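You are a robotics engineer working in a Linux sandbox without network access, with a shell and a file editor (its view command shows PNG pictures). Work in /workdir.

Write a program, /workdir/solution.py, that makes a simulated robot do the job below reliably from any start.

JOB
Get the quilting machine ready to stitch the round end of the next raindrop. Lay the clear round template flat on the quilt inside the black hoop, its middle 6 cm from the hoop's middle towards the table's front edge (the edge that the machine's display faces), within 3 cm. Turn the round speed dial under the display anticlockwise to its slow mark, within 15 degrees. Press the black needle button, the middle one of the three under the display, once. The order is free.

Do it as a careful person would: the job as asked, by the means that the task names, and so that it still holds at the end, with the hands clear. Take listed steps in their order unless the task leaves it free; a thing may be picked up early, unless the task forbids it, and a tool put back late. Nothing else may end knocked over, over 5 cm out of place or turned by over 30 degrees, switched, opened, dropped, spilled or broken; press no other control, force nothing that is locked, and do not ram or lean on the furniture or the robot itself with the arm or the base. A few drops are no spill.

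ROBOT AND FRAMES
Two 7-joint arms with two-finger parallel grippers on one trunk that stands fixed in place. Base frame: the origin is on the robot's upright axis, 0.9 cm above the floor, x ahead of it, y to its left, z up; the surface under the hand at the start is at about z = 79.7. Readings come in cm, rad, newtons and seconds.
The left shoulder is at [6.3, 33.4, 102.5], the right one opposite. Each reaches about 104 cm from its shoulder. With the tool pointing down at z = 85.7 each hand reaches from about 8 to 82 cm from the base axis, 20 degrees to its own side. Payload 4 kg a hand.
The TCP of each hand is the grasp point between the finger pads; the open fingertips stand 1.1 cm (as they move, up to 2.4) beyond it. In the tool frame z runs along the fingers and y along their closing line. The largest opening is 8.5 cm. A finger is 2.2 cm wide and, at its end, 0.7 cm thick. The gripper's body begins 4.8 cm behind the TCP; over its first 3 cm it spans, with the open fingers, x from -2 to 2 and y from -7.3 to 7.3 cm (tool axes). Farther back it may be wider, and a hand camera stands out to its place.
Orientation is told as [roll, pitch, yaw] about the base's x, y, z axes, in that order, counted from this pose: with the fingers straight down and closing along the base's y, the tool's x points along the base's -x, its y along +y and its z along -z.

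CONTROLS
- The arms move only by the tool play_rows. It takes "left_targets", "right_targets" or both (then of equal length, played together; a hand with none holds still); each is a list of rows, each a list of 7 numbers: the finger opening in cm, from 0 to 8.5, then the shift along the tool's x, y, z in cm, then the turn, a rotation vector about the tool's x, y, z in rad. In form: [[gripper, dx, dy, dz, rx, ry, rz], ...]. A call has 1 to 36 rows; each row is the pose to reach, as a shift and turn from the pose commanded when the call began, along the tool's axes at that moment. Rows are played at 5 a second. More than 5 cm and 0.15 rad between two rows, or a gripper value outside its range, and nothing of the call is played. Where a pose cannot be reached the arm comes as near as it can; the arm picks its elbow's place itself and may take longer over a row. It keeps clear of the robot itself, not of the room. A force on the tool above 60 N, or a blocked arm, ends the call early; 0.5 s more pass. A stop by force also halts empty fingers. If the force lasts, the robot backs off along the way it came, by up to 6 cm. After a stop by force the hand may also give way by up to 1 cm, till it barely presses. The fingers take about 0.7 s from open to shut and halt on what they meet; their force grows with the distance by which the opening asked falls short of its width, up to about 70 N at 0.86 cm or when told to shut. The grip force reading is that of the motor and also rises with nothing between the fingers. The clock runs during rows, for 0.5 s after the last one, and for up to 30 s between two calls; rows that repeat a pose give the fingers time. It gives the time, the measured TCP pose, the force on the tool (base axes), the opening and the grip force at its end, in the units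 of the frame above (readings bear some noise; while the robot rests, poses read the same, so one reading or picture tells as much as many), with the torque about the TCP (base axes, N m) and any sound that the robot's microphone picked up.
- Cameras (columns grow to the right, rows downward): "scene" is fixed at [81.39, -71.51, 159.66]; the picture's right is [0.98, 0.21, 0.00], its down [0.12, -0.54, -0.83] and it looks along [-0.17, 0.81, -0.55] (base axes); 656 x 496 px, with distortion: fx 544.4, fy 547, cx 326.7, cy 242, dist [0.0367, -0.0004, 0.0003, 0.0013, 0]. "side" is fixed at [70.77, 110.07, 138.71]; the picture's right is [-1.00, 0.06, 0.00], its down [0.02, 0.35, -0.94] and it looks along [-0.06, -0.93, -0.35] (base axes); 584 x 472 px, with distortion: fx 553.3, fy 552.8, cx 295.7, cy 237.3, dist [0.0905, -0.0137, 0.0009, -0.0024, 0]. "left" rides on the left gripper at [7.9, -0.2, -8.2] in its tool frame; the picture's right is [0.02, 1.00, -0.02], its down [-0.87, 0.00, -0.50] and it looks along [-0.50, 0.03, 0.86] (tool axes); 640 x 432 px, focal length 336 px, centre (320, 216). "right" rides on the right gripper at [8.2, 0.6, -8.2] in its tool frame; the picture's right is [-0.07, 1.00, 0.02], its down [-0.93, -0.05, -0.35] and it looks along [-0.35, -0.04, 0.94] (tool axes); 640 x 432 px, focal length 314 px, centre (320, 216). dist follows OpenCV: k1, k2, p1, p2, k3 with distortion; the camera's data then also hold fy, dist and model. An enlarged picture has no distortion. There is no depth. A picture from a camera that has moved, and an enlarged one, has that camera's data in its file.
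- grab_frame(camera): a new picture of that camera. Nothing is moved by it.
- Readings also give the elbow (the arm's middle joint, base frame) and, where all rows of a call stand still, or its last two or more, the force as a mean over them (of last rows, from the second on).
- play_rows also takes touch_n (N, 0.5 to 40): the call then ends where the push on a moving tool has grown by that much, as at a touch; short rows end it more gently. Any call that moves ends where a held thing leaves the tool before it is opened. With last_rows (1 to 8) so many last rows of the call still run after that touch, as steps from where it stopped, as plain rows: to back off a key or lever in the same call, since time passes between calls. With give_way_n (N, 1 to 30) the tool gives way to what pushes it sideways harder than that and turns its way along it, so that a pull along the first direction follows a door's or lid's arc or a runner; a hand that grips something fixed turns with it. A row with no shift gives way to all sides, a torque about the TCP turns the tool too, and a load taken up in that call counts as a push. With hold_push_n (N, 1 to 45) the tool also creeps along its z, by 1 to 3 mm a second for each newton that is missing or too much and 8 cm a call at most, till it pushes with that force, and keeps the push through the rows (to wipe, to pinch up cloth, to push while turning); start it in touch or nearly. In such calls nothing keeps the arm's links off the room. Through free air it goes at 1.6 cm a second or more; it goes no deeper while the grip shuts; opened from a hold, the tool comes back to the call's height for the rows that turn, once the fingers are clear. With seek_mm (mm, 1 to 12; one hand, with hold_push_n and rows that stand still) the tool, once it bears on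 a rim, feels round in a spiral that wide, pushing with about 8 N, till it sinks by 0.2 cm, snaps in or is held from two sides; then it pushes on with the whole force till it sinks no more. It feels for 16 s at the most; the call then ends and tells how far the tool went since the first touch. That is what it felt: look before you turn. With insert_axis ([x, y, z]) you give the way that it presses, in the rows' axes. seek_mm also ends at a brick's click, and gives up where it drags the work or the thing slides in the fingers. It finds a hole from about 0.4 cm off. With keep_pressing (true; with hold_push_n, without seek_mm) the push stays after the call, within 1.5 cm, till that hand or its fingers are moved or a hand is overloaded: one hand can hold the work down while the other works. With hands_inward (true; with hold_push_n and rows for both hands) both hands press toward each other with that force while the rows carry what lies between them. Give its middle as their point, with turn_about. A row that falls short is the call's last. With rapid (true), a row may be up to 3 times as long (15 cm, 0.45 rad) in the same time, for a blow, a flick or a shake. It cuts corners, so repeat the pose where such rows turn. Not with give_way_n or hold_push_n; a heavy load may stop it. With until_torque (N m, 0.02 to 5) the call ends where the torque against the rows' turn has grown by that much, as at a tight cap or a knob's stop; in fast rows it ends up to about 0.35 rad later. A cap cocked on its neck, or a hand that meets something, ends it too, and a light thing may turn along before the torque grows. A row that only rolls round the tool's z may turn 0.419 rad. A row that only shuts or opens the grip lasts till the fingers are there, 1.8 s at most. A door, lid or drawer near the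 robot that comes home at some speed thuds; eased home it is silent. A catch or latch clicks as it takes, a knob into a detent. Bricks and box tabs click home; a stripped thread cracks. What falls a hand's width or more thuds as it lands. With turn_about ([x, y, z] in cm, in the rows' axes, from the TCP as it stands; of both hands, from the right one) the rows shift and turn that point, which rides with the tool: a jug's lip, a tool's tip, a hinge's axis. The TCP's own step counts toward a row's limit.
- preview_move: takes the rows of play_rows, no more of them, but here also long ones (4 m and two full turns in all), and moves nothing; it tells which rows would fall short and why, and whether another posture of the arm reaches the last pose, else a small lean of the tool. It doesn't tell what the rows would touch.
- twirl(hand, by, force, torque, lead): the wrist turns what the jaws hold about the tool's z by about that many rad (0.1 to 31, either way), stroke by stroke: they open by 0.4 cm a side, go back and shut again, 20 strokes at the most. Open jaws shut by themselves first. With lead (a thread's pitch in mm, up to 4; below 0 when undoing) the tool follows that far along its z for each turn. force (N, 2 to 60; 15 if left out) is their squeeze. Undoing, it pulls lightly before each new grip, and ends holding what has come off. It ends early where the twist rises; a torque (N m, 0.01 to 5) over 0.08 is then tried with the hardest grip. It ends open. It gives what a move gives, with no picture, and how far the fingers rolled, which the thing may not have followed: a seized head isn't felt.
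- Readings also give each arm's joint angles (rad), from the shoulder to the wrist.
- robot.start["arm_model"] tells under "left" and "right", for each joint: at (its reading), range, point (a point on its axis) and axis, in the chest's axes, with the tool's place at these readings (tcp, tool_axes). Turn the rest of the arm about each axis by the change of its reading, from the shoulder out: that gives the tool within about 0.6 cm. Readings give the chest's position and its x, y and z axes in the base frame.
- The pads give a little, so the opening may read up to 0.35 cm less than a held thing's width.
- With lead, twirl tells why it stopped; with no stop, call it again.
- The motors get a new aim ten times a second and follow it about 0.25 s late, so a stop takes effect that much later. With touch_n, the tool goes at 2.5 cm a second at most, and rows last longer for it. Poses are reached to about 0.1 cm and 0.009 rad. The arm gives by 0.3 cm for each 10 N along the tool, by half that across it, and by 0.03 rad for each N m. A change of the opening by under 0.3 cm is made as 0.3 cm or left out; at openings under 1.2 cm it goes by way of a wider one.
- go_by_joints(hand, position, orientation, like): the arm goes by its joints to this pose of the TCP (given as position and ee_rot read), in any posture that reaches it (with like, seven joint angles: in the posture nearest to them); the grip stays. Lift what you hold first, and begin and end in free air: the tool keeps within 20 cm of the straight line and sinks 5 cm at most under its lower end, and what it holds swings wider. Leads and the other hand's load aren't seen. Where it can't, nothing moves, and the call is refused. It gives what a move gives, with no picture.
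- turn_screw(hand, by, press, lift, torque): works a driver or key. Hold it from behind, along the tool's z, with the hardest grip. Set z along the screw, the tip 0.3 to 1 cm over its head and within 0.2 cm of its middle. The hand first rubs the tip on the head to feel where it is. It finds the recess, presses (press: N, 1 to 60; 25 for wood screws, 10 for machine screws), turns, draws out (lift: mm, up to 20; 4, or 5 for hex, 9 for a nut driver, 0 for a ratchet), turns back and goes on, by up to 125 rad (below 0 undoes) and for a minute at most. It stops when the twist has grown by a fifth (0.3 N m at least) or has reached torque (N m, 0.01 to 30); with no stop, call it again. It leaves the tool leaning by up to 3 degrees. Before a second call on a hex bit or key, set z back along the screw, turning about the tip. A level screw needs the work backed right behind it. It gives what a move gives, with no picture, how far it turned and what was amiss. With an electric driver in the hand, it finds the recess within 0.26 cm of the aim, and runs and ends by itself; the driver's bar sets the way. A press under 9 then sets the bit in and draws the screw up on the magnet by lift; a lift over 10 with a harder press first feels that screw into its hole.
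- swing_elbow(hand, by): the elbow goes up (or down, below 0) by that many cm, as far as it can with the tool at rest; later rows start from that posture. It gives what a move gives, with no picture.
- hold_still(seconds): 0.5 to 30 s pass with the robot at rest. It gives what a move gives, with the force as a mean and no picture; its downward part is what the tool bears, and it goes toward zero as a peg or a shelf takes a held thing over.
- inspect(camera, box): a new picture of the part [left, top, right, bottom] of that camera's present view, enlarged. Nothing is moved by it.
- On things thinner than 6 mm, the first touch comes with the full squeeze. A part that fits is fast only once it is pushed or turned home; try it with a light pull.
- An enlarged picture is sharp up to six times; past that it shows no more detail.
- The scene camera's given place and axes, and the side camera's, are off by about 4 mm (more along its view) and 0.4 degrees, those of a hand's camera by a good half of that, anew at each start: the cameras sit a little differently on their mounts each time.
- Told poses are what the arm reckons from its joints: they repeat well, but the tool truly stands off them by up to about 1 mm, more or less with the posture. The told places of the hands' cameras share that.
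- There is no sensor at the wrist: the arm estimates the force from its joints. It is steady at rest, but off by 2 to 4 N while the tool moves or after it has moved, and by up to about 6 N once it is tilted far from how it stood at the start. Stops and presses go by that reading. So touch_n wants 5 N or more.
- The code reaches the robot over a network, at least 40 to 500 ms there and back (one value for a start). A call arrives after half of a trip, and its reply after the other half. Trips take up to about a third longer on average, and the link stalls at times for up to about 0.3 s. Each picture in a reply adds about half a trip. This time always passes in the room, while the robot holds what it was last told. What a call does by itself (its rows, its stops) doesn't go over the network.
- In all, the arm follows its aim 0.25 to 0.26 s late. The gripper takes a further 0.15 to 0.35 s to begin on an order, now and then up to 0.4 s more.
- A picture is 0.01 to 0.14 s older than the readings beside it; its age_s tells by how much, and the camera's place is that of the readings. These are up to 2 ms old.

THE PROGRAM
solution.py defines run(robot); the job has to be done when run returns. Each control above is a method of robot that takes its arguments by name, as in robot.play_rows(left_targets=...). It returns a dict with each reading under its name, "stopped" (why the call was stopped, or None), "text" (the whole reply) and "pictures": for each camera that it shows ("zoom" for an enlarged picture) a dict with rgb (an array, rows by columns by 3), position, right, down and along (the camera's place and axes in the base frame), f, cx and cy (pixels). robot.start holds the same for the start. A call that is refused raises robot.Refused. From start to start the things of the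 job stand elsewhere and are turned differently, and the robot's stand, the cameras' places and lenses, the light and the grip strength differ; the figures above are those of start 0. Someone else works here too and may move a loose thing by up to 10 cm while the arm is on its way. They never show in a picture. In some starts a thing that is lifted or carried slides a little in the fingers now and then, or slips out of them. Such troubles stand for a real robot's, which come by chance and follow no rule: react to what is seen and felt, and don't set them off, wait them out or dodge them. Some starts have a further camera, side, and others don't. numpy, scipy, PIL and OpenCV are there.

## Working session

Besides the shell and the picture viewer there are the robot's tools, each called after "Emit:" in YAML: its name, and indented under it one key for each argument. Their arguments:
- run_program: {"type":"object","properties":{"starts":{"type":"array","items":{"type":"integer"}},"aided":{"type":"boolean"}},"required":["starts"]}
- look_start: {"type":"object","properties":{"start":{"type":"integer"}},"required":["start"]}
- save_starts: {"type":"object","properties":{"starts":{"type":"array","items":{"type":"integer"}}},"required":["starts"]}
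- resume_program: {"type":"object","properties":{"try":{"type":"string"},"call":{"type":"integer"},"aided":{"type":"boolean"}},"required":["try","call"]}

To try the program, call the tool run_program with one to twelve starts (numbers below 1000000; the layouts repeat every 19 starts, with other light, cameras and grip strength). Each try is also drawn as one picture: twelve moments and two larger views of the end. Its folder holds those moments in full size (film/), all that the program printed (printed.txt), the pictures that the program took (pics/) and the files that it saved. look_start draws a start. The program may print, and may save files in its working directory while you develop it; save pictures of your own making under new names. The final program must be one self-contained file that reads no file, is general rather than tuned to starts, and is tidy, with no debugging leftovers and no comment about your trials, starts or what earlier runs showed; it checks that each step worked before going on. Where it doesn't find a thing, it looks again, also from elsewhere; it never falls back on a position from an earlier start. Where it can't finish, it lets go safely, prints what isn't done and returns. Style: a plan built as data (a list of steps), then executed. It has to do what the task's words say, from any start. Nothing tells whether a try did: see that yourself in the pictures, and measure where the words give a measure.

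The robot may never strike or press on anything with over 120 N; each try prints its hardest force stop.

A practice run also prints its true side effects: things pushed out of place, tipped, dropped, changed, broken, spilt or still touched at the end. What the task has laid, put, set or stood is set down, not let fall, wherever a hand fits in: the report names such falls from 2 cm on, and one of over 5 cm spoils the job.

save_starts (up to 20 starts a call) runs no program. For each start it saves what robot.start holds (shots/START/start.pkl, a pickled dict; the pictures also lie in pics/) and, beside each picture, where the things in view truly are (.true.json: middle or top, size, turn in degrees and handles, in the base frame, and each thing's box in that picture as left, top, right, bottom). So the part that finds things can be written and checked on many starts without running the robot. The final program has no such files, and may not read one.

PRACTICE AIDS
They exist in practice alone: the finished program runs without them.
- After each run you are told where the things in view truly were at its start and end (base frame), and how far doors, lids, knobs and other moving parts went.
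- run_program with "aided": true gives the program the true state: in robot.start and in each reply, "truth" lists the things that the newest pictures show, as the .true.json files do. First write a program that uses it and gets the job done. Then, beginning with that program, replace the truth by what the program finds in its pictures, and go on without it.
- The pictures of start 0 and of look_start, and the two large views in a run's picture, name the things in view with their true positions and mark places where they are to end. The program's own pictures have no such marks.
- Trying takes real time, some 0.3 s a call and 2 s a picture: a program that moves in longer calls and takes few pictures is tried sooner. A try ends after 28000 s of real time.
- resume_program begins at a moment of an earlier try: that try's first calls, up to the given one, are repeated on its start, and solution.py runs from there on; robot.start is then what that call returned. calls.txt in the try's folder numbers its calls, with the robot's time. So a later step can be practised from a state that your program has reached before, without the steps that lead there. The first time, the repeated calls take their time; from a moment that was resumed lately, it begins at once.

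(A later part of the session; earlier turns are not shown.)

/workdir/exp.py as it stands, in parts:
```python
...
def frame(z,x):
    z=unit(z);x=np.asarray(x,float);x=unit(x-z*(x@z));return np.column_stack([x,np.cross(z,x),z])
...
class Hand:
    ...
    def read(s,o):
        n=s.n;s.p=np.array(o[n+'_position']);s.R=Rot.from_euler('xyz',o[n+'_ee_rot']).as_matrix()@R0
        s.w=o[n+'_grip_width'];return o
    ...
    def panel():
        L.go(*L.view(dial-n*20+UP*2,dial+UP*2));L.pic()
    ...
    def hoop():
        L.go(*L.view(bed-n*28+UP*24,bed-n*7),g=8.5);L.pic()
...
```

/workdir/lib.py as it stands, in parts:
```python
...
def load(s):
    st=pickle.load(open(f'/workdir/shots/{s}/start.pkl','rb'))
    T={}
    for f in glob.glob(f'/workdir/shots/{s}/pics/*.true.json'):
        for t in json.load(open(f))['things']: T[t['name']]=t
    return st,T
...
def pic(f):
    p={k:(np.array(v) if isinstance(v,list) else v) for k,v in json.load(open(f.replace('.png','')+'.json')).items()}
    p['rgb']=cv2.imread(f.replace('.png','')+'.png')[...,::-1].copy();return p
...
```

```bash
cd /workdir; mkdir -p src; cat > src/1_head.py <<'E'
"""Get the quilting machine ready: needle button, speed dial, round template.

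The left hand works the panel. The template is wider than the jaws, so the
right hand slides it part way over the table's front edge and backs it there,
while the left hand tips it up, takes it by its faces and lays it in the hoop.

Lengths are in cm, angles in degrees, places in the robot's base frame.
"""
from collections import namedtuple

import cv2
import numpy as np
from scipy.ndimage import gaussian_filter1d
from scipy.optimize import least_squares
from scipy.spatial.transform import Rotation

AHEAD, LEFT, UP = np.eye(3)

TEMPLATE_RADII = np.arange(4.0, 5.8, 0.15)
TEMPLATE_THICKNESS = 0.6
HOOP_RADII = np.arange(10.5, 15.5, 0.25)
HOOP_MID_HEIGHT = 1.15
QUILT_THICKNESS = 0.4

# Proportions of the panel, in units of the span between its outer buttons.
USUAL_SPAN = 6.8
BUTTON_HEIGHT = 0.075
DIAL_BELOW_BUTTONS = 0.805
DIAL_HEIGHT = 0.28
DIAL_RADIUS = 0.225

Table = namedtuple("Table", "edge inward")
Panel = namedtuple("Panel", "button inward span")
Circle = namedtuple("Circle", "middle radius")
Disc = namedtuple("Disc", "middle radius normal")
Dial = namedtuple("Dial", "pivot pointer slow")


class Trouble(Exception):
    """A step did not work out."""


# ---------------------------------------------------------------- geometry

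def unit(vector):
    return np.asarray(vector, float) / np.linalg.norm(vector)


def length(vector):
    return float(np.linalg.norm(vector))


def level(vector):
    return np.asarray(vector, float) * [1, 1, 0]


def at_height(point, z):
    return level(point) + UP * z


def axes(z, x):
    """Axes (as columns) with the given z, and x as near as can be to the given x."""
    z = unit(z)
    x = unit(x - z * (x @ z))
    return np.column_stack([x, np.cross(z, x), z])


def turn(axis, degrees):
    return Rotation.from_rotvec(unit(axis) * np.radians(degrees)).as_matrix()


def angle_between(a, b):
    return float(np.degrees(np.arccos(np.clip(unit(a) @ unit(b), -1, 1))))


def dipped(heading, degrees):
    """A level direction, lowered by that angle."""
    return heading * np.cos(np.radians(degrees)) - UP * np.sin(np.radians(degrees))


def spokes(u, v, count):
    angles = np.arange(count) * 2 * np.pi / count
    return np.outer(np.cos(angles), u) + np.outer(np.sin(angles), v)


def plane_axes(normal):
    return axes(normal, AHEAD).T[:2]


def fit_circle(points, middle, radius, u, v, slack):
    """Robust circle through points of the plane u, v, and the share that lies on it."""
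    def misses(x):
        return np.linalg.norm(points - middle - x[0] * u - x[1] * v, axis=1) - x[2]

    x = np.array([0, 0, radius])
    for scale in (3 * slack, slack / 2):
        x = least_squares(misses, x, loss="cauchy", f_scale=scale).x
    return Circle(middle + x[0] * u + x[1] * v, x[2]), np.mean(np.abs(misses(x)) < slack)


E
cat > src/2_vision.py <<'E'
# ------------------------------------------------------------------ vision

def sample(picture, points):
    """The picture's colours at a grid of places, and which of them are in view."""
    rays = points - picture["position"]
    depth = np.maximum(rays @ picture["along"], 0.01)
    x, y = rays @ picture["right"] / depth, rays @ picture["down"] / depth
    if picture.get("dist") is not None:
        k1, k2, p1, p2, k3 = picture["dist"]
        r2 = x * x + y * y
        gain = 1 + r2 * (k1 + r2 * (k2 + r2 * k3))
        x, y = (x * gain + 2 * p1 * x * y + p2 * (r2 + 2 * x * x),
                y * gain + 2 * p2 * x * y + p1 * (r2 + 2 * y * y))
    height, width = picture["rgb"].shape[:2]
    cols = np.clip(picture["cx"] + picture["f"] * x, -1, width).astype(np.float32)
    rows = np.clip(picture["cy"] + picture.get("fy", picture["f"]) * y, -1, height).astype(np.float32)
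    colours = cv2.remap(np.asarray(picture["rgb"], np.float32), cols, rows,
                        cv2.INTER_LINEAR, borderMode=cv2.BORDER_REPLICATE)
    return colours, (cols > 1) & (cols < width - 2) & (rows > 1) & (rows < height - 2)


def grid(middle, u, v, half_u, half_v, cell):
    """Places on a plane; columns run along u and rows along v."""
    a, b = (np.arange(-round(half / cell), round(half / cell) + 1) * cell for half in (half_u, half_v))
    return middle + a[None, :, None] * u + b[:, None, None] * v


def fan(middle, directions, radii):
    """Places on spokes; a row for each direction, a column for each radius."""
    return middle + directions[:, None, :] * radii[None, :, None]


def blur(image, sigma):
    return cv2.GaussianBlur(np.asarray(image, np.float32), (0, 0), sigma)


def log_colour(colours):
    return np.log(colours + 8)


def tint(colours):
    """Green over red: the template's acrylic raises it on any ground."""
    return log_colour(colours[..., 1]) - log_colour(colours[..., 0])


def ring_kernel(radius):
    """Weights on a ring of that many cells, and the outward direction at each cell."""
    y, x = np.indices((2 * int(radius) + 5,) * 2) - (int(radius) + 2)
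    distance = np.maximum(np.hypot(x, y), 1)
    weights = np.maximum(0, 1 - np.abs(distance - radius))
    return weights / weights.sum(), x / distance, y / distance


def peak(scores):
    return np.unravel_index(np.argmax(scores), np.shape(scores))


def see_table_height(pictures, spot):
    """The height at which the wood grain of two pictures coincides."""
    heights = np.arange(55, 100, 0.2)
    likeness = []
    for z in heights:
        points = grid(at_height(spot, z), AHEAD, LEFT, 7, 14, 0.25)
        grains = []
        for picture in pictures:
            colours, seen = sample(picture, points)
            grey = log_colour(colours.mean(2))
            grain = blur(grey, 1) - blur(grey, 5)
            grains.append(seen * grain / np.sqrt(blur(grain ** 2, 5) + 1e-5))
        likeness.append(np.mean(grains[0] * grains[1]))
    return heights[np.argmax(likeness)] if max(likeness) > 0.35 else None


def see_table(pictures, spot):
    """The front edge: the nearest strong straight border that both pictures share."""
    z = see_table_height(pictures, spot)
    if z is None:
        return None
    middle, cell, gap = np.array([36, spot[1], z]), 0.2, 4
    yaws = np.arange(-16, 16.1, 0.5)
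    wide, sharp = [], []
    for yaw in yaws:
        inward = turn(UP, yaw) @ AHEAD
        points = grid(middle, inward, 3 * np.cross(UP, inward), 17, 7, cell)
        views = [log_colour(sample(picture, points)[0]) for picture in pictures]
        steps = [np.linalg.norm(np.median(view[:, 2 * gap:] - view[:, :-2 * gap], 0), axis=1)
                 for view in views]
        wide.append(np.minimum(*steps))
        sharp.append(np.linalg.norm(np.gradient(views[-1], axis=1).mean(0), axis=1)[gap:-gap])
    scores = np.sqrt(np.array(wide) * sharp)
    best = scores.max(0)
    if best.max() < 0.03:
        return None
    first = np.argmax(best > 0.45 * best.max())
    row, col = peak(scores[:, first:first + 8])
    inward = turn(UP, yaws[row]) @ AHEAD
    return Table(middle + inward * ((first + col + gap) * cell - 17), inward)


def rim_points(picture, disc, width):
    """Where the tint falls most steeply on spokes across the disc's rim."""
    directions = spokes(*plane_axes(disc.normal), 120)
    radii = disc.radius + np.arange(-width, width, 0.04)
    colours, seen = sample(picture, fan(disc.middle, directions, radii))
    along_rim = gaussian_filter1d(tint(colours), 0.8, axis=0, mode="wrap")
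    fall = -gaussian_filter1d(along_rim, 3, axis=1, order=1, mode="nearest") / 0.04
    usable = seen.all(1) & (fall.max(1) > 0.08)
    sight = disc.middle - picture["position"]
    side_wall = TEMPLATE_THICKNESS / 2 * np.abs(directions @ sight / (disc.normal @ sight))
    return (disc.middle + directions * (radii[fall.argmax(1)] - side_wall)[:, None])[usable]


def ring_scores(picture, points, cell, radii):
    """For each radius and place, how evenly the tint falls outward on a ring round it."""
    colours, seen = sample(picture, points)
    dv, du = np.gradient(blur(tint(colours), 1.3), cell)
    weight = seen / (np.hypot(du, dv) + 0.08)
    scores = []
    for radius in radii:
        ring, out_u, out_v = ring_kernel(radius / cell)
        scores.append(-sum(cv2.filter2D(slope * weight, -1, ring * out, borderType=cv2.BORDER_CONSTANT)
                           for slope, out in ((du, out_u), (dv, out_v))))
    return np.array(scores)


def see_disc(picture, near, reach, radius=None, normal=UP, share=0.6):
    """The round template within reach of a place on a known plane, or None."""
    u, v = plane_axes(normal)
    radii = TEMPLATE_RADII if radius is None else [radius, radius + 0.15]
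    points = grid(near, u, v, reach + 6, reach + 6, 0.16)
    scores = ring_scores(picture, points, 0.16, radii)
    size, row, col = peak(scores * (np.linalg.norm(points - near, axis=2) < reach))
    if scores[size, row, col] < 0.45 * share:
        return None
    disc = Disc(points[row, col], radii[size], normal)
    rim = rim_points(picture, disc, 0.8)
    if len(rim) < 120 * share:
        return None
    circle, fitting = fit_circle(rim, disc.middle, disc.radius, u, v, 0.14)
    if fitting * len(rim) < 120 * share or abs(circle.radius - (radius or disc.radius)) > 0.3:
        return None
    return Disc(circle.middle, circle.radius, normal)


def round_blobs(mask, points, cell):
    """Middle and diameter of each round, filled patch of a mask."""
    mask = cv2.morphologyEx(mask.astype(np.uint8), cv2.MORPH_CLOSE, np.ones((5, 5), np.uint8))
    blobs = []
    for outline in cv2.findContours(mask, cv2.RETR_LIST, cv2.CHAIN_APPROX_NONE)[0]:
        hull = cv2.convexHull(outline)
        moments = cv2.moments(hull)
        radius = cv2.minEnclosingCircle(hull)[1]
        is_hole = cv2.contourArea(outline, oriented=True) > 0
        if not is_hole and 0.45 < radius * cell < 2 and moments["m00"] > 0.65 * np.pi * radius ** 2:
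            col, row = moments["m10"] / moments["m00"], moments["m01"] / moments["m00"]
            corner = points[0, 0]
            blobs.append((corner + col * (points[0, 1] - corner) + row * (points[1, 0] - corner),
                          2 * radius * cell))
    return blobs


def see_buttons(picture, near, inward, reach):
    """The green and the amber button, as they appear on an upright plane through near."""
    cell = max(0.05, reach / 300)
    points = grid(near, np.cross(inward, UP), -UP, reach, reach, cell)
    colours, seen = sample(picture, points)
    red, green, blue = np.moveaxis(log_colour(blur(colours, 1)), 2, 0)
    greenness = seen * np.minimum(green - red, 2.5 * (green - blue))
    amberness = seen * np.minimum(red - blue, 2 * (green - blue)) / 1.6
    for limit in (0.35, 0.5, 0.22):
        pairs = []
        for a, size_a in round_blobs(greenness > limit, points, cell):
            for b, size_b in round_blobs(amberness > limit, points, cell):
                span = max(length(a - b), cell)
                misfit = (abs(np.log(size_a / size_b)) + abs(np.log(1.75 * (size_a + size_b) / span))
                          + 3 * abs(a[2] - b[2]) / span)
                if misfit < 0.6:
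                    pairs.append((misfit, np.array([a, b])))
        if pairs:
            return min(pairs, key=lambda pair: pair[0])[1]
    return None


def triangulate(sightings):
    """Places seen from several (eye, tool axes, points), and the camera's offset on the tool."""
    count = len(sightings[0][2])
    rows, sides = [0.15 * np.eye(3, 3 * count + 3)], [np.zeros(3)]
    for eye, tool, points in sightings:
        for index, point in enumerate(points):
            across = np.eye(3) - np.outer(unit(point - eye), unit(point - eye))
            row = np.zeros((3, 3 * count + 3))
            row[:, :3], row[:, 3 * index + 3:3 * index + 6] = -across @ tool, across
            rows.append(row)
            sides.append(across @ eye)
    matrix, side = np.vstack(rows), np.concatenate(sides)
    solved = np.linalg.lstsq(matrix, side, rcond=None)[0]
    return solved[3:].reshape(-1, 3), solved[:3], np.abs(matrix @ solved - side).max()


def bright_spokes(picture, middle, panel, inner, outer):
    """Brightness for each degree anticlockwise from the top, -180 to 179, over the usual."""
    directions = -spokes(UP, np.cross(UP, panel.inward), 360)
    colours = sample(picture, fan(middle, directions, np.linspace(inner, outer, 12) * panel.span))[0]
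    profile = gaussian_filter1d(log_colour(colours[..., 0]).mean(1), 2, mode="wrap")
    return profile - np.median(profile)


def see_dial(picture, panel):
    """The dial's pivot, and the angles of its pointer and of the slow mark, or None."""
    side = np.cross(UP, panel.inward)
    face = panel.button - panel.span * (UP * DIAL_BELOW_BUTTONS + panel.inward * (DIAL_HEIGHT - BUTTON_HEIGHT))
    pivot = face + panel.inward * DIAL_HEIGHT * panel.span
    pointer = bright_spokes(picture, face, panel, 0.45 * DIAL_RADIUS, 0.85 * DIAL_RADIUS)
    marks = bright_spokes(picture, pivot, panel, 1.15 * DIAL_RADIUS, 1.35 * DIAL_RADIUS)
    angles = np.arange(-180, 180)
    marks[(angles < 25) | (angles > 120)] = 0
    if pointer.max() < 0.25 or marks.max() < 0.12:
        return None
    return Dial(pivot, float(angles[pointer.argmax()]), float(angles[marks.argmax()]))


def see_counter(picture, panel):
    """How dark each spot of the stitch counter is, against the display round it."""
    right = np.cross(panel.inward, UP)
    middle = panel.button + panel.span * (0.27 * right + 0.46 * UP + BUTTON_HEIGHT * panel.inward)
    points = grid(middle, right * panel.span, -UP * panel.span, 0.25, 0.1, 0.005)
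    grey = blur(log_colour(sample(picture, points)[0].mean(2)), 1.5)
    return cv2.morphologyEx(grey, cv2.MORPH_BLACKHAT, np.ones((21, 21), np.uint8))


def counter_change(before, after):
    """The largest change of a digit between two views of the counter, as a share of its ink."""
    core = before[6:-6, 6:-6]
    row, col = peak(cv2.matchTemplate(after, core, cv2.TM_CCOEFF_NORMED))
    later = after[row:row + core.shape[0], col:col + core.shape[1]]
    return blur(np.abs(later - core), 4).max() / max(blur(core, 4).max(), 0.01)


def see_hoop(picture, near):
    """The hoop's middle and inner radius, on the level plane through near, or None."""
    points = grid(near, AHEAD, LEFT, 26, 26, 0.25)
    colours, seen = sample(picture, points)
    if not seen.any():
        return None
    limit = 0.42 * np.percentile(colours.max(2)[seen], 70)
    dark = blur(seen & (colours.max(2) < limit), 3)
    scores = np.array([cv2.filter2D(dark, -1, ring_kernel(radius / 0.25)[0], borderType=cv2.BORDER_CONSTANT)
                       for radius in HOOP_RADII])
    size, row, col = peak(scores)
    middle, radius = points[row, col], HOOP_RADII[size]
    directions, radii = spokes(AHEAD, LEFT, 180), radius + np.arange(-3.2, 3.2, 0.05)
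    colours, seen = sample(picture, fan(middle, directions, radii))
    band = colours.max(2) < limit
    clean = seen.all(1) & ~band[:, 0] & ~band[:, -1] & (band.sum(1) > 20)
    if clean.sum() < 70:
        return None
    mid_band = (radii[band.argmax(1)] + radii[::-1][band[:, ::-1].argmax(1)]) / 2
    circle, fitting = fit_circle((middle + directions * mid_band[:, None])[clean],
                                 middle, radius, AHEAD, LEFT, 0.25)
    return Circle(circle.middle, 0.925 * circle.radius) if fitting > 0.5 else None


E
cat > tv.py <<'E'
from lib import *
import time,os
exec(open('src/1_head.py').read()+open('src/2_vision.py').read())
np.set_printoptions(suppress=True,precision=2,linewidth=170)
def lay(s):
    T=load(s%19)[1];bed=np.array(T['machine bed']['top']);sc=T['machine bed']['size'][0]/34;n=unit(T['speed dial']['axis']);return T,bed,sc,n
E
python3 - <<'E'
exec(open('tv.py').read())
E=[]
for s in range(19):
    st,T=load(s);t=T['round quilting template'];c=np.array(t['centre'])
    for cam in('left','right','scene','side'):
        t0=time.time();d=see_disc(st['pictures'][cam],np.array([45,0,c[2]]),32)
        if d is None: print('miss',s,cam,end='; ')
        elif cam in('left','right'): E.append([*(d.middle-c)[:2],d.radius-t['size'][0]/2])
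        elif length(d.middle-c)>3: print('BAD',s,cam)
print('\n',np.mean(E,0),np.std(E,0),np.abs(E).max(0),time.time()-t0)
for d in ['runs/005_start12']+sorted(glob.glob('runs/006*')):
    s=int(d.split('start')[1]);T,bed,sc,n=lay(s)
    R=[pic(f) for f in sorted(glob.glob(d+'/pics/*right.png'))[1:3]];Lp=[pic(f) for f in sorted(glob.glob(d+'/pics/*left.png'))[1:4]]
    t0=time.time();tb=see_table(R,np.array([48,-12,0]));t1=time.time()-t0
    btn=np.array(T['needle up and down button']['handles'][0])
    b=see_buttons(Lp[0],np.array([83,9,100.]),n,30)
    est=None if b is None else Lp[0]['position']+(b.mean(0)-Lp[0]['position'])*6.8/length(b[0]-b[1])-btn
    h=see_hoop(Lp[2],at_height(btn+n*5,bed[2]+1.15))
    print(s,'z %.2f edge %.2f yaw %.2f'%(tb.edge[2]-bed[2],(tb.edge-bed)@n+57*sc,np.degrees(np.cross(n,tb.inward)[2])),'%.1fs'%t1,est,h and (np.array([(h.middle-bed)@n,(h.middle-bed)@np.cross(UP,n),h.radius])/sc),(see_dial(Lp[1],Panel(btn,n,6.8*sc)) or [0])[1:])
E
```

```text
miss 0 scene; miss 0 side; miss 1 side; miss 2 side; miss 3 side; miss 4 side; miss 5 side; miss 6 right; miss 7 side; miss 9 side; miss 10 side; miss 11 side; miss 12 left; miss 12 side; miss 13 side; miss 15 side; miss 16 side; miss 18 scene; miss 18 side; 
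 [ 0.06 -0.05  0.  ] [0.24 0.23 0.04] [0.68 0.46 0.14] 0.2097001075744629
12 z 0.40 edge -0.03 yaw 1.57 0.3s [ 2.59 -0.11 -1.71] [-2.2  -0.41 11.78] (3.0, 75.0)
20 z 0.00 edge -7.82 yaw 2.16 0.3s [ 1.76 -0.39 -0.78] [-2.46 -0.3  11.71] (-2.0, 55.0)
23 z 0.40 edge -7.05 yaw -2.57 0.3s [-1.4   0.71  0.38] [-2.27 -0.02 11.19] (19.0, 80.0)
24 z 0.10 edge 0.40 yaw 0.14 0.3s [-2.28  0.9   0.6 ] [-2.68 -0.43 10.99] (7.0, 71.0)
26 z 0.20 edge 0.12 yaw 0.07 0.3s [-0.45  0.63  0.39] [-2.13 -0.36 12.03] (12.0, 72.0)
29 z -0.70 edge -10.00 yaw -0.36 0.3s [-0.78  0.52  0.17] [-1.95 -0.32 11.18] (4.0, 77.0)
32 z -1.00 edge -5.57 yaw -1.57 0.3s None [-1.04 -0.42 11.26] []
33 z -0.20 edge 0.30 yaw 0.09 0.3s [-1.93  0.73  0.78] [-1.58 -0.54 11.1 ] (8.0, 67.0)
35 z 0.20 edge 0.60 yaw 0.21 0.3s [ 2.01 -1.16 -0.64] [-1.43 -0.45 11.19] []
```

```bash
cd /workdir; python3 - <<'E'
exec(open('tv.py').read())
cols=[]
for d in ['runs/005_start12']+['runs/006_start%d'%s for s in (20,23,29,32)]:
    s=int(d.split('start')[1]);T,bed,sc,n=lay(s)
    R=[pic(f) for f in sorted(glob.glob(d+'/pics/*right.png'))[1:3]]
    P=grid(np.array([38,-12,bed[2]]),-LEFT,-AHEAD,30,20,.2)
    V=[sample(p,P)[0] for p in R];D=log_colour(V[0])-log_colour(V[1]);D-=np.median(D[20:70],(0,1))
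    cols.append(np.vstack([gam(V[0]),gam(V[1]),np.clip(128+400*D,0,255).astype(np.uint8)]))
cv2.imwrite('pics/o.png',np.hstack(cols)[...,::-1])
E
```

```text
(no output)
```

View /workdir/pics/o.png

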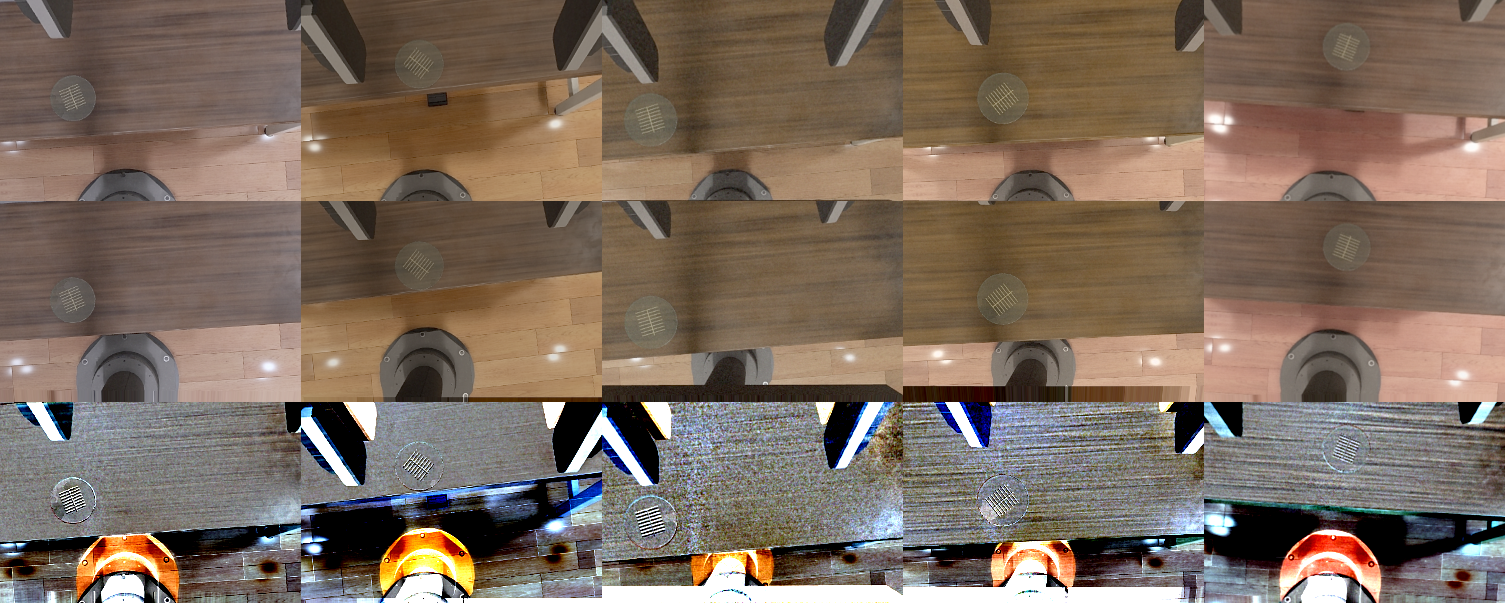

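```bash
cd /workdir; cat > ed.py <<'E'
def between(f,a,b,new):
    s=open(f).read();i=s.index(a);j=s.index(b,i+1) if b else len(s);open(f,'w').write(s[:i]+new+s[j:])
def rep(f,a,b):
    s=open(f).read();assert s.count(a)==1,(s.count(a),a);open(f,'w').write(s.replace(a,b))
H,V,M,J,P='src/1_head.py','src/2_vision.py','src/3_hand.py','src/4_job.py','src/5_plan.py'
E
python3 - <<'E'
from ed import *
between(V,'def see_table(','def rim_points','''def see_table(pictures, spot):
    """The front edge: the straight border at which two pictures of the top stop agreeing."""
    z = see_table_height(pictures, spot)
    if z is None:
        return None
    middle, cell, half = np.array([36, spot[1], z]), 0.2, 20
    yaws = np.arange(-16, 16.1, 0.4)
    scores = []
    for yaw in yaws:
        inward = turn(UP, yaw) @ AHEAD
        points = grid(middle, inward, 3 * np.cross(UP, inward), half, 7, cell)
        (first, seen_first), (second, seen_second) = (sample(picture, points) for picture in pictures)
        first, second = log_colour(first), log_colour(second)
        change = blur(first - second, 2)
        change = np.linalg.norm(change - np.median(change[:, -60:], (0, 1)), axis=2)
        unlike = np.where(seen_first & seen_second, np.minimum(change / 0.15, 1), 1).mean(0)
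        split = np.convolve(np.pad(unlike, 20, "edge"), np.sign(np.arange(-20, 21)) / 20, "valid")
        step = np.median(gaussian_filter1d(second, 1, axis=1, order=1), 0)
        scores.append(np.linalg.norm(step, axis=1) * np.maximum(split, 0) ** 2)
    row, col = peak(scores)
    if scores[row][col] < 0.001:
        return None
    inward = turn(UP, yaws[row]) @ AHEAD
    return Table(middle + inward * (col * cell - half), inward)


''')
rep(H,'DIAL_RADIUS = 0.225','DIAL_RADIUS = 0.23')
rep(V,'1.15 * DIAL_RADIUS, 1.35 * DIAL_RADIUS','1.12 * DIAL_RADIUS, 1.3 * DIAL_RADIUS')
rep(H,'Table = namedtuple','''FINGER_HALF_WIDTH = 1.1
WIDE_OPEN = 8.5
FINGERS_DOWN = np.diag([-1.0, 1.0, -1.0])

PUSH_OPENING = 5.0      # two spread fingers centre the template as they push it
PICK_SIDE = -19.0       # y at the table's edge where both arms have room
PICK_SLANT = -45        # heading of the pinching hand, from square to the edge
LAY_SLANT = -60         # its heading in the hoop, which keeps it off the ring
PINCH_DIP = 38          # keeps its knuckles above the table and the ring
PINCH_DEPTH = 3.3

# Joint angles that tell go_by_joints which of the arm's postures is meant.
POSTURES = {
    "left ahead": [0.65, 0.4, 0.0, 2.3, -0.7, -1.1, 0.3],
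    "left rest": [-0.5, 0.4, 0.0, 2.0, -1.2, 0.8, 0.4],
    "left pinch": [0.95, 1.05, -0.8, 2.25, -0.85, -1.35, -1.0],
    "right down": [0.2, 0.3, 0.0, 1.7, 0.0, 1.1, -0.2],
}

Pose = namedtuple("Pose", "position axes opening")
Table = namedtuple''')
E
cat > src/3_hand.py <<'E'
# ------------------------------------------------------------------- hands

def fingertip_reach(opening):
    """How far the fingertips stand beyond the TCP."""
    return float(np.interp(opening, [0, 3, 4.5, 6, 7.5, 8.5], [2.38, 2.33, 2.16, 1.88, 1.45, 1.07]))


def tips_at(point, tool, opening):
    """The pose that has the middle between the fingertips at a point."""
    return Pose(point - tool[:, 2] * fingertip_reach(opening), tool, opening)


def pinch_pose(lower_tip, heading, dip, opening):
    """Jaws one above the other, with the end of the lower pad at a point."""
    tool = axes(dipped(heading, dip), np.cross(UP, heading))
    return tips_at(lower_tip + tool[:, 1] * opening / 2, tool, opening)


def shifted(pose, shift):
    return pose._replace(position=pose.position + shift)


class Hand:
    """One arm with its gripper and camera, driven by poses in the base frame."""

    def __init__(self, robot, name):
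        self.robot, self.name = robot, name
        self.asked_opening = WIDE_OPEN
        self.note(robot.start)
        picture = robot.start["pictures"].get(name) or robot.grab_frame(camera=name)["pictures"][name]
        self.camera_place = self.axes.T @ (picture["position"] - self.position)
        self.camera_axes = self.axes.T @ axes(picture["along"], -np.asarray(picture["down"]))
        self.camera_offset = np.zeros(3)

    def note(self, reply):
        self.position = np.array(reply[self.name + "_position"], float)
        self.axes = Rotation.from_euler("xyz", reply[self.name + "_ee_rot"]).as_matrix() @ FINGERS_DOWN
        self.opening = reply[self.name + "_grip_width"]
        return reply

    @property
    def pose(self):
        return Pose(self.position, self.axes, self.asked_opening)

    @property
    def tips(self):
        return self.position + self.axes[:, 2] * fingertip_reach(self.opening)

    @property
    def holds_something(self):
        return self.asked_opening == 0 and self.opening > 0.2

    def is_at(self, pose):
        turned = Rotation.from_matrix(self.axes.T @ pose.axes).magnitude()
        return length(self.position - pose.position) < 1 and turned < 0.06

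    def play(self, poses, pace=3.5, spin=0.14, **options):
        """Go through the poses, by at most pace cm and spin rad a row; gives the reply."""
        steps, last = [], self.pose
        for pose in poses:
            shift = pose.position - last.position
            twist = Rotation.from_matrix(last.axes.T @ pose.axes).as_rotvec()
            count = max(1, int(np.ceil(max(length(shift) / pace, length(twist) / spin))))
            steps += [Pose(last.position + shift * share,
                           last.axes @ Rotation.from_rotvec(twist * share).as_matrix(), pose.opening)
                      for share in np.arange(1, count + 1) / count]
            last = pose
        for first in range(0, len(steps), 36):
            part = steps[first:first + 36]
            rows = [[float(step.opening), *(self.axes.T @ (step.position - self.position)).tolist(),
                     *Rotation.from_matrix(self.axes.T @ step.axes).as_rotvec().tolist()] for step in part]
            reply = self.note(self.robot.play_rows(**{self.name + "_targets": rows}, **options))
            self.asked_opening = part[-1].opening
            if reply["stopped"] or not self.is_at(part[-1]):
                break
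        return reply

    def move(self, *poses, **options):
        """Go through the poses and come to rest at the last one."""
        reply = self.play([*poses, poses[-1]], **options)
        if reply["stopped"] or not self.is_at(poses[-1]):
            raise Trouble(f"the {self.name} hand did not arrive: {reply['stopped'] or 'out of reach'}")

    def touch(self, shift, force=6, pace=0.3):
        """Creep on by at most that shift; tells whether something was met."""
        return bool(self.play([shifted(self.pose, shift)], pace, touch_n=force)["stopped"])

    def grip(self, opening, **options):
        self.play([self.pose._replace(opening=opening)] * 3, **options)

    def swing(self, pose, posture):
        """Go to a pose in free air in the named posture, or else the straight way."""
        try:
            self.note(self.robot.go_by_joints(
                hand=self.name, position=pose.position.tolist(), like=POSTURES[posture],
                orientation=Rotation.from_matrix(pose.axes @ FINGERS_DOWN).as_euler("xyz").tolist()))
        except self.robot.Refused:
            self.move(pose)
        if not self.is_at(pose) or self.asked_opening != pose.opening:
            self.move(pose)

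    def viewpoint(self, eye, target, top=UP):
        """The pose in which the hand's camera looks from eye at target."""
        tool = axes(target - eye, top) @ self.camera_axes.T
        return Pose(eye - tool @ self.camera_place, tool, WIDE_OPEN)

    def picture(self):
        picture = dict(self.robot.grab_frame(camera=self.name)["pictures"][self.name])
        picture["position"] = picture["position"] + self.axes @ self.camera_offset
        return picture

    def look(self, pose):
        if not self.is_at(pose) or self.asked_opening != pose.opening:
            self.move(pose, pose)
        return self.picture()


E
cat > src/4_job.py <<'E'
# --------------------------------------------------------------------- job

class Job:
    """What is known about the work, and the actions and checks that the plan is made of."""

    def __init__(self, robot):
        self.left, self.right = Hand(robot, "left"), Hand(robot, "right")
        self.attempt = 0
        self.table = self.panel = self.dial = self.hoop = self.disc = None
        self.counter = None
        self.clicked = False

    @property
    def inward(self):
        return self.table.inward

    @property
    def leftward(self):
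        return np.cross(UP, self.inward)

    @property
    def top(self):
        return self.table.edge[2]

    @property
    def elsewhere(self):
        """A sideways shift of the viewpoint that differs from attempt to attempt."""
        return LEFT * (0, -6, 5)[self.attempt % 3]

    def on_table(self, inside, y, height=0.0):
        """The place that lies so far inside the front edge, from the edge's point at that y."""
        along = (y - self.table.edge[1]) / self.leftward[1]
        return self.table.edge + self.leftward * along + self.inward * inside + UP * height

    def heading(self, slant):
        return turn(UP, slant) @ self.inward

    def rest_left(self):
        pose = pinch_pose(np.array([54, 32, self.top + 22]), self.heading(PICK_SLANT), PINCH_DIP, WIDE_OPEN)
        if not self.left.is_at(pose):
            self.left.swing(pose, "left rest")

    def rest_right(self):
        pose = Pose(np.array([42, -30, self.top + 25]), axes(-UP, self.inward), WIDE_OPEN)
        if not self.right.is_at(pose):
            self.right.swing(pose, "right down")

    def clear_hands(self):
        """Put down what is held, let go, and take both hands away from the work."""
        if self.left.holds_something and self.disc:
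            self.rest_right()
            heading, place = self.heading(PICK_SLANT), self.on_table(14, -10)
            self.left.move(shifted(self.held_pose(place, heading, PINCH_DEPTH, 0), UP * 5), pace=2.5)
            self.put_down(place, heading, PINCH_DEPTH, 0)
        for hand, rest in ((self.right, self.rest_right), (self.left, self.rest_left)):
            if hand.position[2] < self.top + 15 or hand.position[0] > 60:
                hand.grip(min(hand.opening + 1, WIDE_OPEN))
                hand.play([shifted(hand.pose, UP * 3 - hand.axes[:, 2] * 8)], pace=2)
            rest()

    # The table

    def find_table(self):
        spot = np.array([49.0, -12, 0]) + self.elsewhere
        pictures = [self.right.look(self.right.viewpoint(np.array([x, spot[1], z]),
                                                         np.array([ahead, spot[1], 75]), -AHEAD))
                    for x, z, ahead in ((26, 124, 37), (43, 120, 44))]
        self.table = see_table(pictures, spot)
        if self.table is None:
            raise Trouble("the table's front edge was not seen")

    def feel_edge(self):
        tool, outside = axes(-UP, self.inward), -2 - FINGER_HALF_WIDTH
        self.right.swing(tips_at(self.on_table(4, -9, 14), tool, WIDE_OPEN), "right down")
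        self.right.move(tips_at(self.on_table(outside, -9, 2), tool, 0))
        met_edge = not self.right.touch(-UP * 3.6, 8, 0.5) and self.right.touch(self.inward * 4)
        error = (self.right.tips - self.table.edge) @ self.inward + FINGER_HALF_WIDTH
        self.right.move(shifted(self.right.pose, -self.inward * 0.6),
                        shifted(self.right.pose, UP * 5 - self.inward * 0.6),
                        Pose(np.array([42, -30, self.top + 25]), tool, WIDE_OPEN))
        if not met_edge or abs(error) > 1.5:
            self.table = None
            raise Trouble("the table's edge was not felt where it was seen")
        self.table = self.table._replace(edge=self.table.edge + self.inward * error)

    def table_is_known(self):
        return self.table is not None

    # The panel

    def find_panel(self):
        """Sight the outer buttons from afar, then close up with the hand rolled each way."""
        region = self.on_table(50, 6, 24) + 2 * self.elsewhere
        self.left.swing(self.left.viewpoint(np.array([50.0, 9, 121]) + self.elsewhere, region), "left ahead")
        picture = self.left.picture()
        buttons = see_buttons(picture, region, self.inward, 32)
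        if buttons is None:
            raise Trouble("the panel's buttons were not seen")
        eye = picture["position"]
        rough = eye + (buttons.mean(0) - eye) * USUAL_SPAN / length(buttons[0] - buttons[1])
        sightings = []
        for roll, drop in ((55, 1), (-55, 1), (0, 0)):
            tool = turn(self.inward, roll) @ axes(self.inward, UP)
            pose = Pose(rough - self.inward * 12 - UP * drop, tool, WIDE_OPEN)
            picture = self.left.look(pose if roll else self.panel_view(rough))
            buttons = see_buttons(picture, rough, self.inward, 10)
            if buttons is None:
                raise Trouble("the panel's buttons were not seen close up")
            sightings.append((picture["position"], self.left.axes, buttons))
        buttons, offset, misfit = triangulate(sightings)
        span = length(buttons[0] - buttons[1])
        if misfit > 0.25 or abs(span / USUAL_SPAN - 1) > 0.2:
            raise Trouble("the views of the panel do not agree")
        self.left.camera_offset += offset
        self.panel = Panel(buttons.mean(0), self.inward, span)

    def panel_is_known(self):
        return self.panel is not None

    def panel_view(self, button):
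        return self.left.viewpoint(button - self.inward * 21 + UP * 3.5, button - UP * 3.5)

    def look_at_panel(self):
        """A picture of the panel, and the panel as it lies in that picture."""
        picture = self.left.look(self.panel_view(self.panel.button))
        buttons = see_buttons(picture, self.panel.button, self.inward, 8)
        return picture, self.panel if buttons is None else self.panel._replace(button=buttons.mean(0))

    def press_button(self):
        """One stroke in and, within the same call, out again."""
        ready = tips_at(self.panel.button - self.inward * 1.4, axes(self.inward, UP), 0)
        self.left.move(shifted(ready, -self.inward * 3))
        self.left.move(ready, pace=1)
        reply = self.left.play([shifted(ready, self.inward * 3), shifted(ready, self.inward * 1.45)],
                               pace=0.2, touch_n=12 * (1 + self.attempt), last_rows=8)
        self.clicked = "click" in reply["text"]
        self.left.move(shifted(ready, -self.inward * 3))

    def button_was_pressed(self):
        """Its click was heard, or the stitch counter has changed since the first look."""
        if self.clicked:
            return True
        counter = see_counter(*self.look_at_panel())
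        if self.counter is None:
            self.counter = counter
        return counter_change(self.counter, counter) > 0.35

    def turn_dial(self):
        width = 2 * DIAL_RADIUS * self.panel.span
        sweep = self.dial.slow - self.dial.pointer - 2
        tool = turn(self.inward, sweep / 2) @ axes(self.inward, UP)
        around = tips_at(self.dial.pivot - self.inward * 1.0, tool, width + 2.5)
        self.left.move(shifted(around, -self.inward * 2.5))
        if self.left.touch(around.position - self.left.position, 8, 0.5):
            raise Trouble("the fingers met something on their way round the dial")
        self.left.grip(width - 0.45 - 0.25 * self.attempt)
        self.left.play([self.left.pose._replace(axes=turn(self.inward, -sweep) @ self.left.axes)], spin=0.09)
        self.left.grip(width + 2.5)
        self.left.move(shifted(self.left.pose, -self.inward * 5), pace=2)

    def dial_is_at_slow(self):
        self.dial = see_dial(*self.look_at_panel())
        if self.dial is None:
            raise Trouble("the dial's pointer and marks were not seen")
        return abs(self.dial.slow - self.dial.pointer) < 8

    # The hoop

    def hoop_view(self):
        return self.left.viewpoint(self.panel.button - self.inward * 20 + UP * 2 + self.elsewhere,
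                                   at_height(self.panel.button, self.top))

    def find_hoop(self):
        near = at_height(self.panel.button + self.inward * 4, self.top + HOOP_MID_HEIGHT)
        self.hoop_picture = self.left.look(self.hoop_view())
        self.hoop = see_hoop(self.hoop_picture, near)

    def hoop_is_known(self):
        return self.hoop is not None

    def goal(self):
        """6 cm in front of the hoop's middle, or a little less where the ring is that near."""
        distance = np.clip(self.hoop.radius - self.disc.radius - 1.3, 4.5, 6)
        return at_height(self.hoop.middle - self.inward * distance, self.top + QUILT_THICKNESS)

    # The template

    def find_template(self):
        self.rest_left()
        for y in (-6, 12, -24):
            spot = self.on_table(8, y, TEMPLATE_THICKNESS / 2)
            view = self.right.viewpoint(self.on_table(20, min(y, 0), 40), spot, self.inward)
            self.disc = see_disc(self.right.look(view), spot + self.inward * 6, 30)
            if self.disc:
                return
        raise Trouble("the template was not seen")

    def pushing_pose(self, middle, way, gap, height):
        """Two upright fingers behind the template, that far from its rim and above the table."""
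        behind = np.sqrt(self.disc.radius ** 2 - PUSH_OPENING ** 2 / 4) + FINGER_HALF_WIDTH + gap
        return tips_at(at_height(middle - way * behind, self.top + height), axes(-UP, -way), PUSH_OPENING)

    def slide(self, place):
        """Push the template over the bare table to a place; the fingers stay behind it."""
        way = unit(level(place - self.disc.middle))
        picture = self.right.look(self.pushing_pose(self.disc.middle, way, -5, 13))
        disc = see_disc(picture, self.disc.middle, 12, self.disc.radius)
        if disc is None:
            raise Trouble("the template is no longer where it was seen")
        self.disc, way = disc, unit(level(place - disc.middle))
        self.right.move(self.pushing_pose(disc.middle, way, 1.3, 4), self.pushing_pose(disc.middle, way, 1.3, 1.6))
        if not self.right.touch(-UP * 3.5):
            raise Trouble("the table top was not felt")
        top = self.right.tips[2]
        self.table = self.table._replace(edge=at_height(self.table.edge, top))
        self.disc = see_disc(picture, at_height(disc.middle, top + TEMPLATE_THICKNESS / 2), 2) or disc
        start = self.disc.middle + way * min(0.7, length(level(place - disc.middle)))
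        self.right.move(shifted(self.right.pose, UP * 0.2), self.pushing_pose(start, way, 0, 0.18), pace=0.5)
        self.confirm_seated(start, way)
        stretches = int(length(level(place - start)) / 9) + 1
        for share in np.arange(1, stretches + 1) / stretches:
            self.right.move(self.pushing_pose(start + (place - start) * share, way, 0, 0.18),
                            pace=1 if stretches > 1 else 0.5)
        self.confirm_seated(place, way)

    def confirm_seated(self, middle, way):
        self.disc = self.disc._replace(middle=at_height(middle, self.top + TEMPLATE_THICKNESS / 2))
        if not see_rim_towards(self.right.picture(), self.disc, -way):
            raise Trouble("the template is not in front of the pushing fingers")

    def slide_over_edge(self):
        """Bring it to overhang the edge, with the right fingers opposite to the coming pinch."""
        overhanging = self.on_table(0.36 * self.disc.radius, PICK_SIDE)
        staging = overhanging + self.heading(PICK_SLANT) * 5
        if length(level(staging - self.disc.middle)) > 0.8:
            self.slide(staging)
            self.right.move(shifted(self.right.pose, UP * 3 + self.right.axes[:, 0]), pace=1.5)
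        self.slide(overhanging)

    def take_template(self):
        """Lift its overhanging rim on the lower pad till it lies along the jaws, and shut them."""
        heading, radius = self.heading(PICK_SLANT), self.disc.radius
        rim = at_height(self.disc.middle, self.top) - heading * radius - np.cross(UP, heading) * 0.4
        under = rim + dipped(heading, PINCH_DIP) * 1.3
        ready = pinch_pose(under - heading * 2.5, heading, PINCH_DIP, 3.6)
        self.left.swing(shifted(ready, UP * 11 + heading * 2), "left pinch")
        self.confirm_seated(self.disc.middle, -heading)
        self.left.move(shifted(ready, UP * 4), ready, pace=2)
        self.left.touch(ready.position + heading * 2.5 - self.left.position, 7, 0.5)
        raised = rim + heading * (2 * radius - 0.5) - dipped(heading, PINCH_DIP) * (2 * radius - PINCH_DEPTH)
        start, end = under + UP * 1.3, raised - ready.axes[:, 1] * 0.45
        self.left.move(*[pinch_pose(start + (end - start) * share, heading, PINCH_DIP, opening)
                         for share, opening in ((0, 3.6), (0.25, 3), (0.5, 2.4), (0.75, 1.9), (1, 1.5))],
                       pace=0.4, touch_n=15)
        self.left.grip(0)
        backing = self.right.pose
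        self.right.move(shifted(backing, heading * 1.5 + UP * 0.5), shifted(backing, heading * 9 + UP * 14))
        if not self.left.holds_something:
            raise Trouble("the jaws shut on nothing")

    def held_pose(self, place, heading, depth, aside, tilt=PINCH_DIP, dip=PINCH_DIP, opening=0.0):
        """The lower pad under the near rim of the template, tilted up from lying at a place."""
        far_rim = place + heading * (self.disc.radius - 0.3) - np.cross(UP, heading) * aside
        tip = far_rim - dipped(heading, tilt) * 2 * self.disc.radius + dipped(heading, dip) * depth
        return pinch_pose(tip, heading, dip, opening or TEMPLATE_THICKNESS)._replace(opening=opening)

    def put_down(self, place, heading, depth, aside):
        """Stand the far rim down, lower the near rim on the open jaw, and draw the finger out."""
        standing = self.held_pose(place, heading, depth, aside)
        self.left.move(shifted(standing, UP * 2.2), pace=1)
        self.left.touch(standing.position - self.left.position, 6, 0.4)
        self.left.grip(1.5)
        lowering = ((32, 42, 2.8, 2.4), (24, 47, 2.2, 3.2), (16, 52, 1.4, 4), (7, 52, 0.3, 4))
        self.left.play([self.held_pose(place, heading, min(depth, most), aside, tilt, dip, opening)
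                        for tilt, dip, most, opening in lowering], pace=0.35, touch_n=8)
        back = -self.left.axes[:, 2]
        self.left.move(*[shifted(self.left.pose, back * way) for way in (0.3, 0.6, 1, 1.5, 2.5, 10)], pace=2)

    def watching_view(self):
        return self.right.viewpoint(self.hoop.middle - self.inward * 22 - self.leftward * 27 + UP * 33,
                                    self.hoop.middle - self.inward * 10)

    def lay_template(self):
        self.hoop = see_hoop(self.hoop_picture, at_height(self.hoop.middle, self.top + HOOP_MID_HEIGHT)) or self.hoop
        heading, goal = self.heading(LAY_SLANT), self.goal()
        self.right.move(self.watching_view())
        above = shifted(self.held_pose(goal, heading, PINCH_DEPTH, 0.5), UP * 4 - self.inward * 1.5)
        held = self.left.pose
        self.left.move(shifted(held, UP + self.inward * 4), shifted(held, UP * 4.5 + self.inward * 14),
                       above, pace=2.5)
        if not self.left.holds_something:
            raise Trouble("the template slipped out of the jaws")
        depth, aside = PINCH_DEPTH, 0.5
        across, normal, along = self.left.axes.T
        seen = see_disc(self.right.picture(), self.left.tips + along * (self.disc.radius - 2), 5,
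                        self.disc.radius, normal, 0.45)
        if seen:
            offset = seen.middle - self.left.tips
            depth, aside = self.disc.radius - offset @ along, offset @ across
        self.put_down(goal, heading, depth, aside)
        self.laid = True

    def template_is_in_hoop(self):
        if not getattr(self, "laid", False):
            return False
        disc = see_disc(self.right.picture(), self.goal() + UP * 0.3, 10, self.disc.radius, share=0.5)
        self.rest_right()
        see_disc(self.left.look(self.hoop_view()), self.goal() + UP * 0.3, 10, self.disc.radius, share=0.5)
        return True


E
cat > src/5_plan.py <<'E'
# -------------------------------------------------------------------- plan

Step = namedtuple("Step", "name needs actions check attempts")

PLAN = [
    Step("find the table's front edge", None,
         [Job.find_table, Job.feel_edge], Job.table_is_known, 3),
    Step("find the machine's panel", "find the table's front edge",
         [Job.find_panel], Job.panel_is_known, 3),
    Step("press the needle button once", "find the machine's panel",
         [Job.press_button], Job.button_was_pressed, 3),
    Step("turn the speed dial to slow", "find the machine's panel",
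         [Job.turn_dial], Job.dial_is_at_slow, 4),
    Step("find the hoop", "find the machine's panel",
         [Job.find_hoop], Job.hoop_is_known, 3),
    Step("lay the template in the hoop", "find the hoop",
         [Job.find_template, Job.slide_over_edge, Job.take_template, Job.lay_template],
         Job.template_is_in_hoop, 3),
]


def carry_out(step, job, mishaps):
    """Repeat a step's actions until its check holds or its attempts are used up."""
    for job.attempt in range(step.attempts + 1):
        try:
            if step.check(job):
                return True
            if job.attempt < step.attempts:
                for action in step.actions:
                    action(job)
        except mishaps as mishap:
            print(f"While trying to {step.name}: {mishap}")
            withdraw(job, mishaps)
    return False


def withdraw(job, mishaps):
    try:
        if job.table:
            job.clear_hands()
    except mishaps as mishap:
        print(f"While taking the hands away: {mishap}")


def run(robot):
    job, mishaps, done = Job(robot), (Trouble, robot.Refused), [None]
    for step in PLAN:
        if step.needs in done and carry_out(step, job, mishaps):
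            done.append(step.name)
        else:
            print(f"Not done: {step.name}")
    withdraw(job, mishaps)
E
python3 - <<'E'
from ed import *
rep(V,'def round_blobs','''def see_rim_towards(picture, disc, direction):
    """Whether the template's rim shows where it should, on that side of the disc."""
    directions = np.array([turn(UP, angle) @ direction for angle in range(-14, 15)])
    inside, outside = (np.median(tint(sample(picture, fan(disc.middle, directions, disc.radius + band))[0]))
                       for band in (np.linspace(-1.2, -0.5, 15), np.linspace(0.7, 1.4, 15)))
    return inside - outside > 0.05


def round_blobs''')
E
cat > devlog.py <<'E'


# ---- development wrapper ----
import json as _json, types as _types
_f=open('log.txt','w',buffering=1)
def _say(*a): print(*a,file=_f)
def _fmt(v):
    if isinstance(v,tuple): return '('+' '.join(_fmt(x) for x in v)+')'
    if isinstance(v,np.ndarray): return str(v.round(2).tolist()) if v.size<10 else 'arr'
    return '%.2f'%v if isinstance(v,(float,np.floating)) else str(v)
def _wrap(n,fn):
    def g(*a,**k):
        r=fn(*a,**k);_say('    >',n,_fmt(r));return r
    return g
for _n in [n for n in list(globals()) if n.startswith('see_') and n not in('see_table_height','see_counter','see_buttons') or n in('triangulate','counter_change')]:
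    globals()[_n]=_wrap(_n,globals()[_n])
class _Log:
    def __init__(s,r): s._r=r;s.start=r.start;s.Refused=r.Refused;s.k=0;s.pics=[]
    def __getattr__(s,name):
        def call(**kw):
            s.k+=1
            try: o=getattr(s._r,name)(**kw)
            except s.Refused as e:
                _say('#%d'%s.k,name,'REFUSED',e);print('#%d'%s.k,name,'REFUSED',e);raise
            if o['pictures']:
                T={t['name']:t for t in o.get('truth',[])};t=T.get('round quilting template')
                _say('#%d'%s.k,'pic',kw['camera'],*((t['centre'],t['tilt']) if t else ()))
                if T: s.pics.append({'call':s.k,'truth':T});_json.dump(s.pics,open('truths.json','w'))
            elif 't' in o:
                for h in ('left','right'):
                    if h+'_targets' in kw or kw.get('hand')==h:
                        ex=[l for l in o['text'].split('\n') if not l.startswith(('left_','right_','t:','chest')) and 'joints allow' not in l]
                        r=lambda v,n:' '.join('%.*f'%(n,x) for x in v)
                        _say('#%d'%s.k,name[:2],h[0],o['t'],'p',r(o[h+'_position'],1),'f',r(o[h+'_ft_force'],0),'w',o[h+'_grip_width'],'q',r(o[h+'_joint angles'],1),' | '.join(ex).replace('the commanded pose now lies on the row\'s line, as far along as the tool got','').replace('the force on the tool changed by as much as was asked','touch'))
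            o.pop('truth',None)
            return o
        return call
_run=run
def run(robot): _run(_Log(robot))
E
cat > mk.sh <<'E'
#!/bin/bash
cd /workdir; cat src/*.py "$@" > solution.py; python3 -c "import runpy;runpy.run_path('solution.py')"; rm -f log.txt; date
E
chmod +x mk.sh; ./mk.sh devlog.py
python3 - <<'E'
exec(open('tv.py').read())
for d in ['runs/005_start12']+sorted(glob.glob('runs/006*')):
    s=int(d.split('start')[1]);T,bed,sc,n=lay(s)
    R=[pic(f) for f in sorted(glob.glob(d+'/pics/*right.png'))[1:3]]
    tb=see_table(R,np.array([48,-12,0]))
    print(s,'z %.2f edge %.2f yaw %.2f'%(tb.edge[2]-bed[2],(tb.edge-bed)@n+57*sc,np.degrees(np.cross(n,tb.inward)[2])),end=' | ')
E
```

```text
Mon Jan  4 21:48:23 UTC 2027
12 z 0.40 edge 0.37 yaw 0.57 | 20 z 0.00 edge 0.38 yaw 0.06 | 23 z 0.40 edge 0.54 yaw -0.17 | 24 z 0.10 edge 0.40 yaw 0.34 | 26 z 0.20 edge 0.32 yaw -0.63 | 29 z -0.70 edge 0.40 yaw -0.46 | 32 z -1.00 edge 0.42 yaw -0.17 | 33 z -0.20 edge 0.50 yaw -0.11 | 35 z 0.20 edge 0.60 yaw 0.11 | 
```

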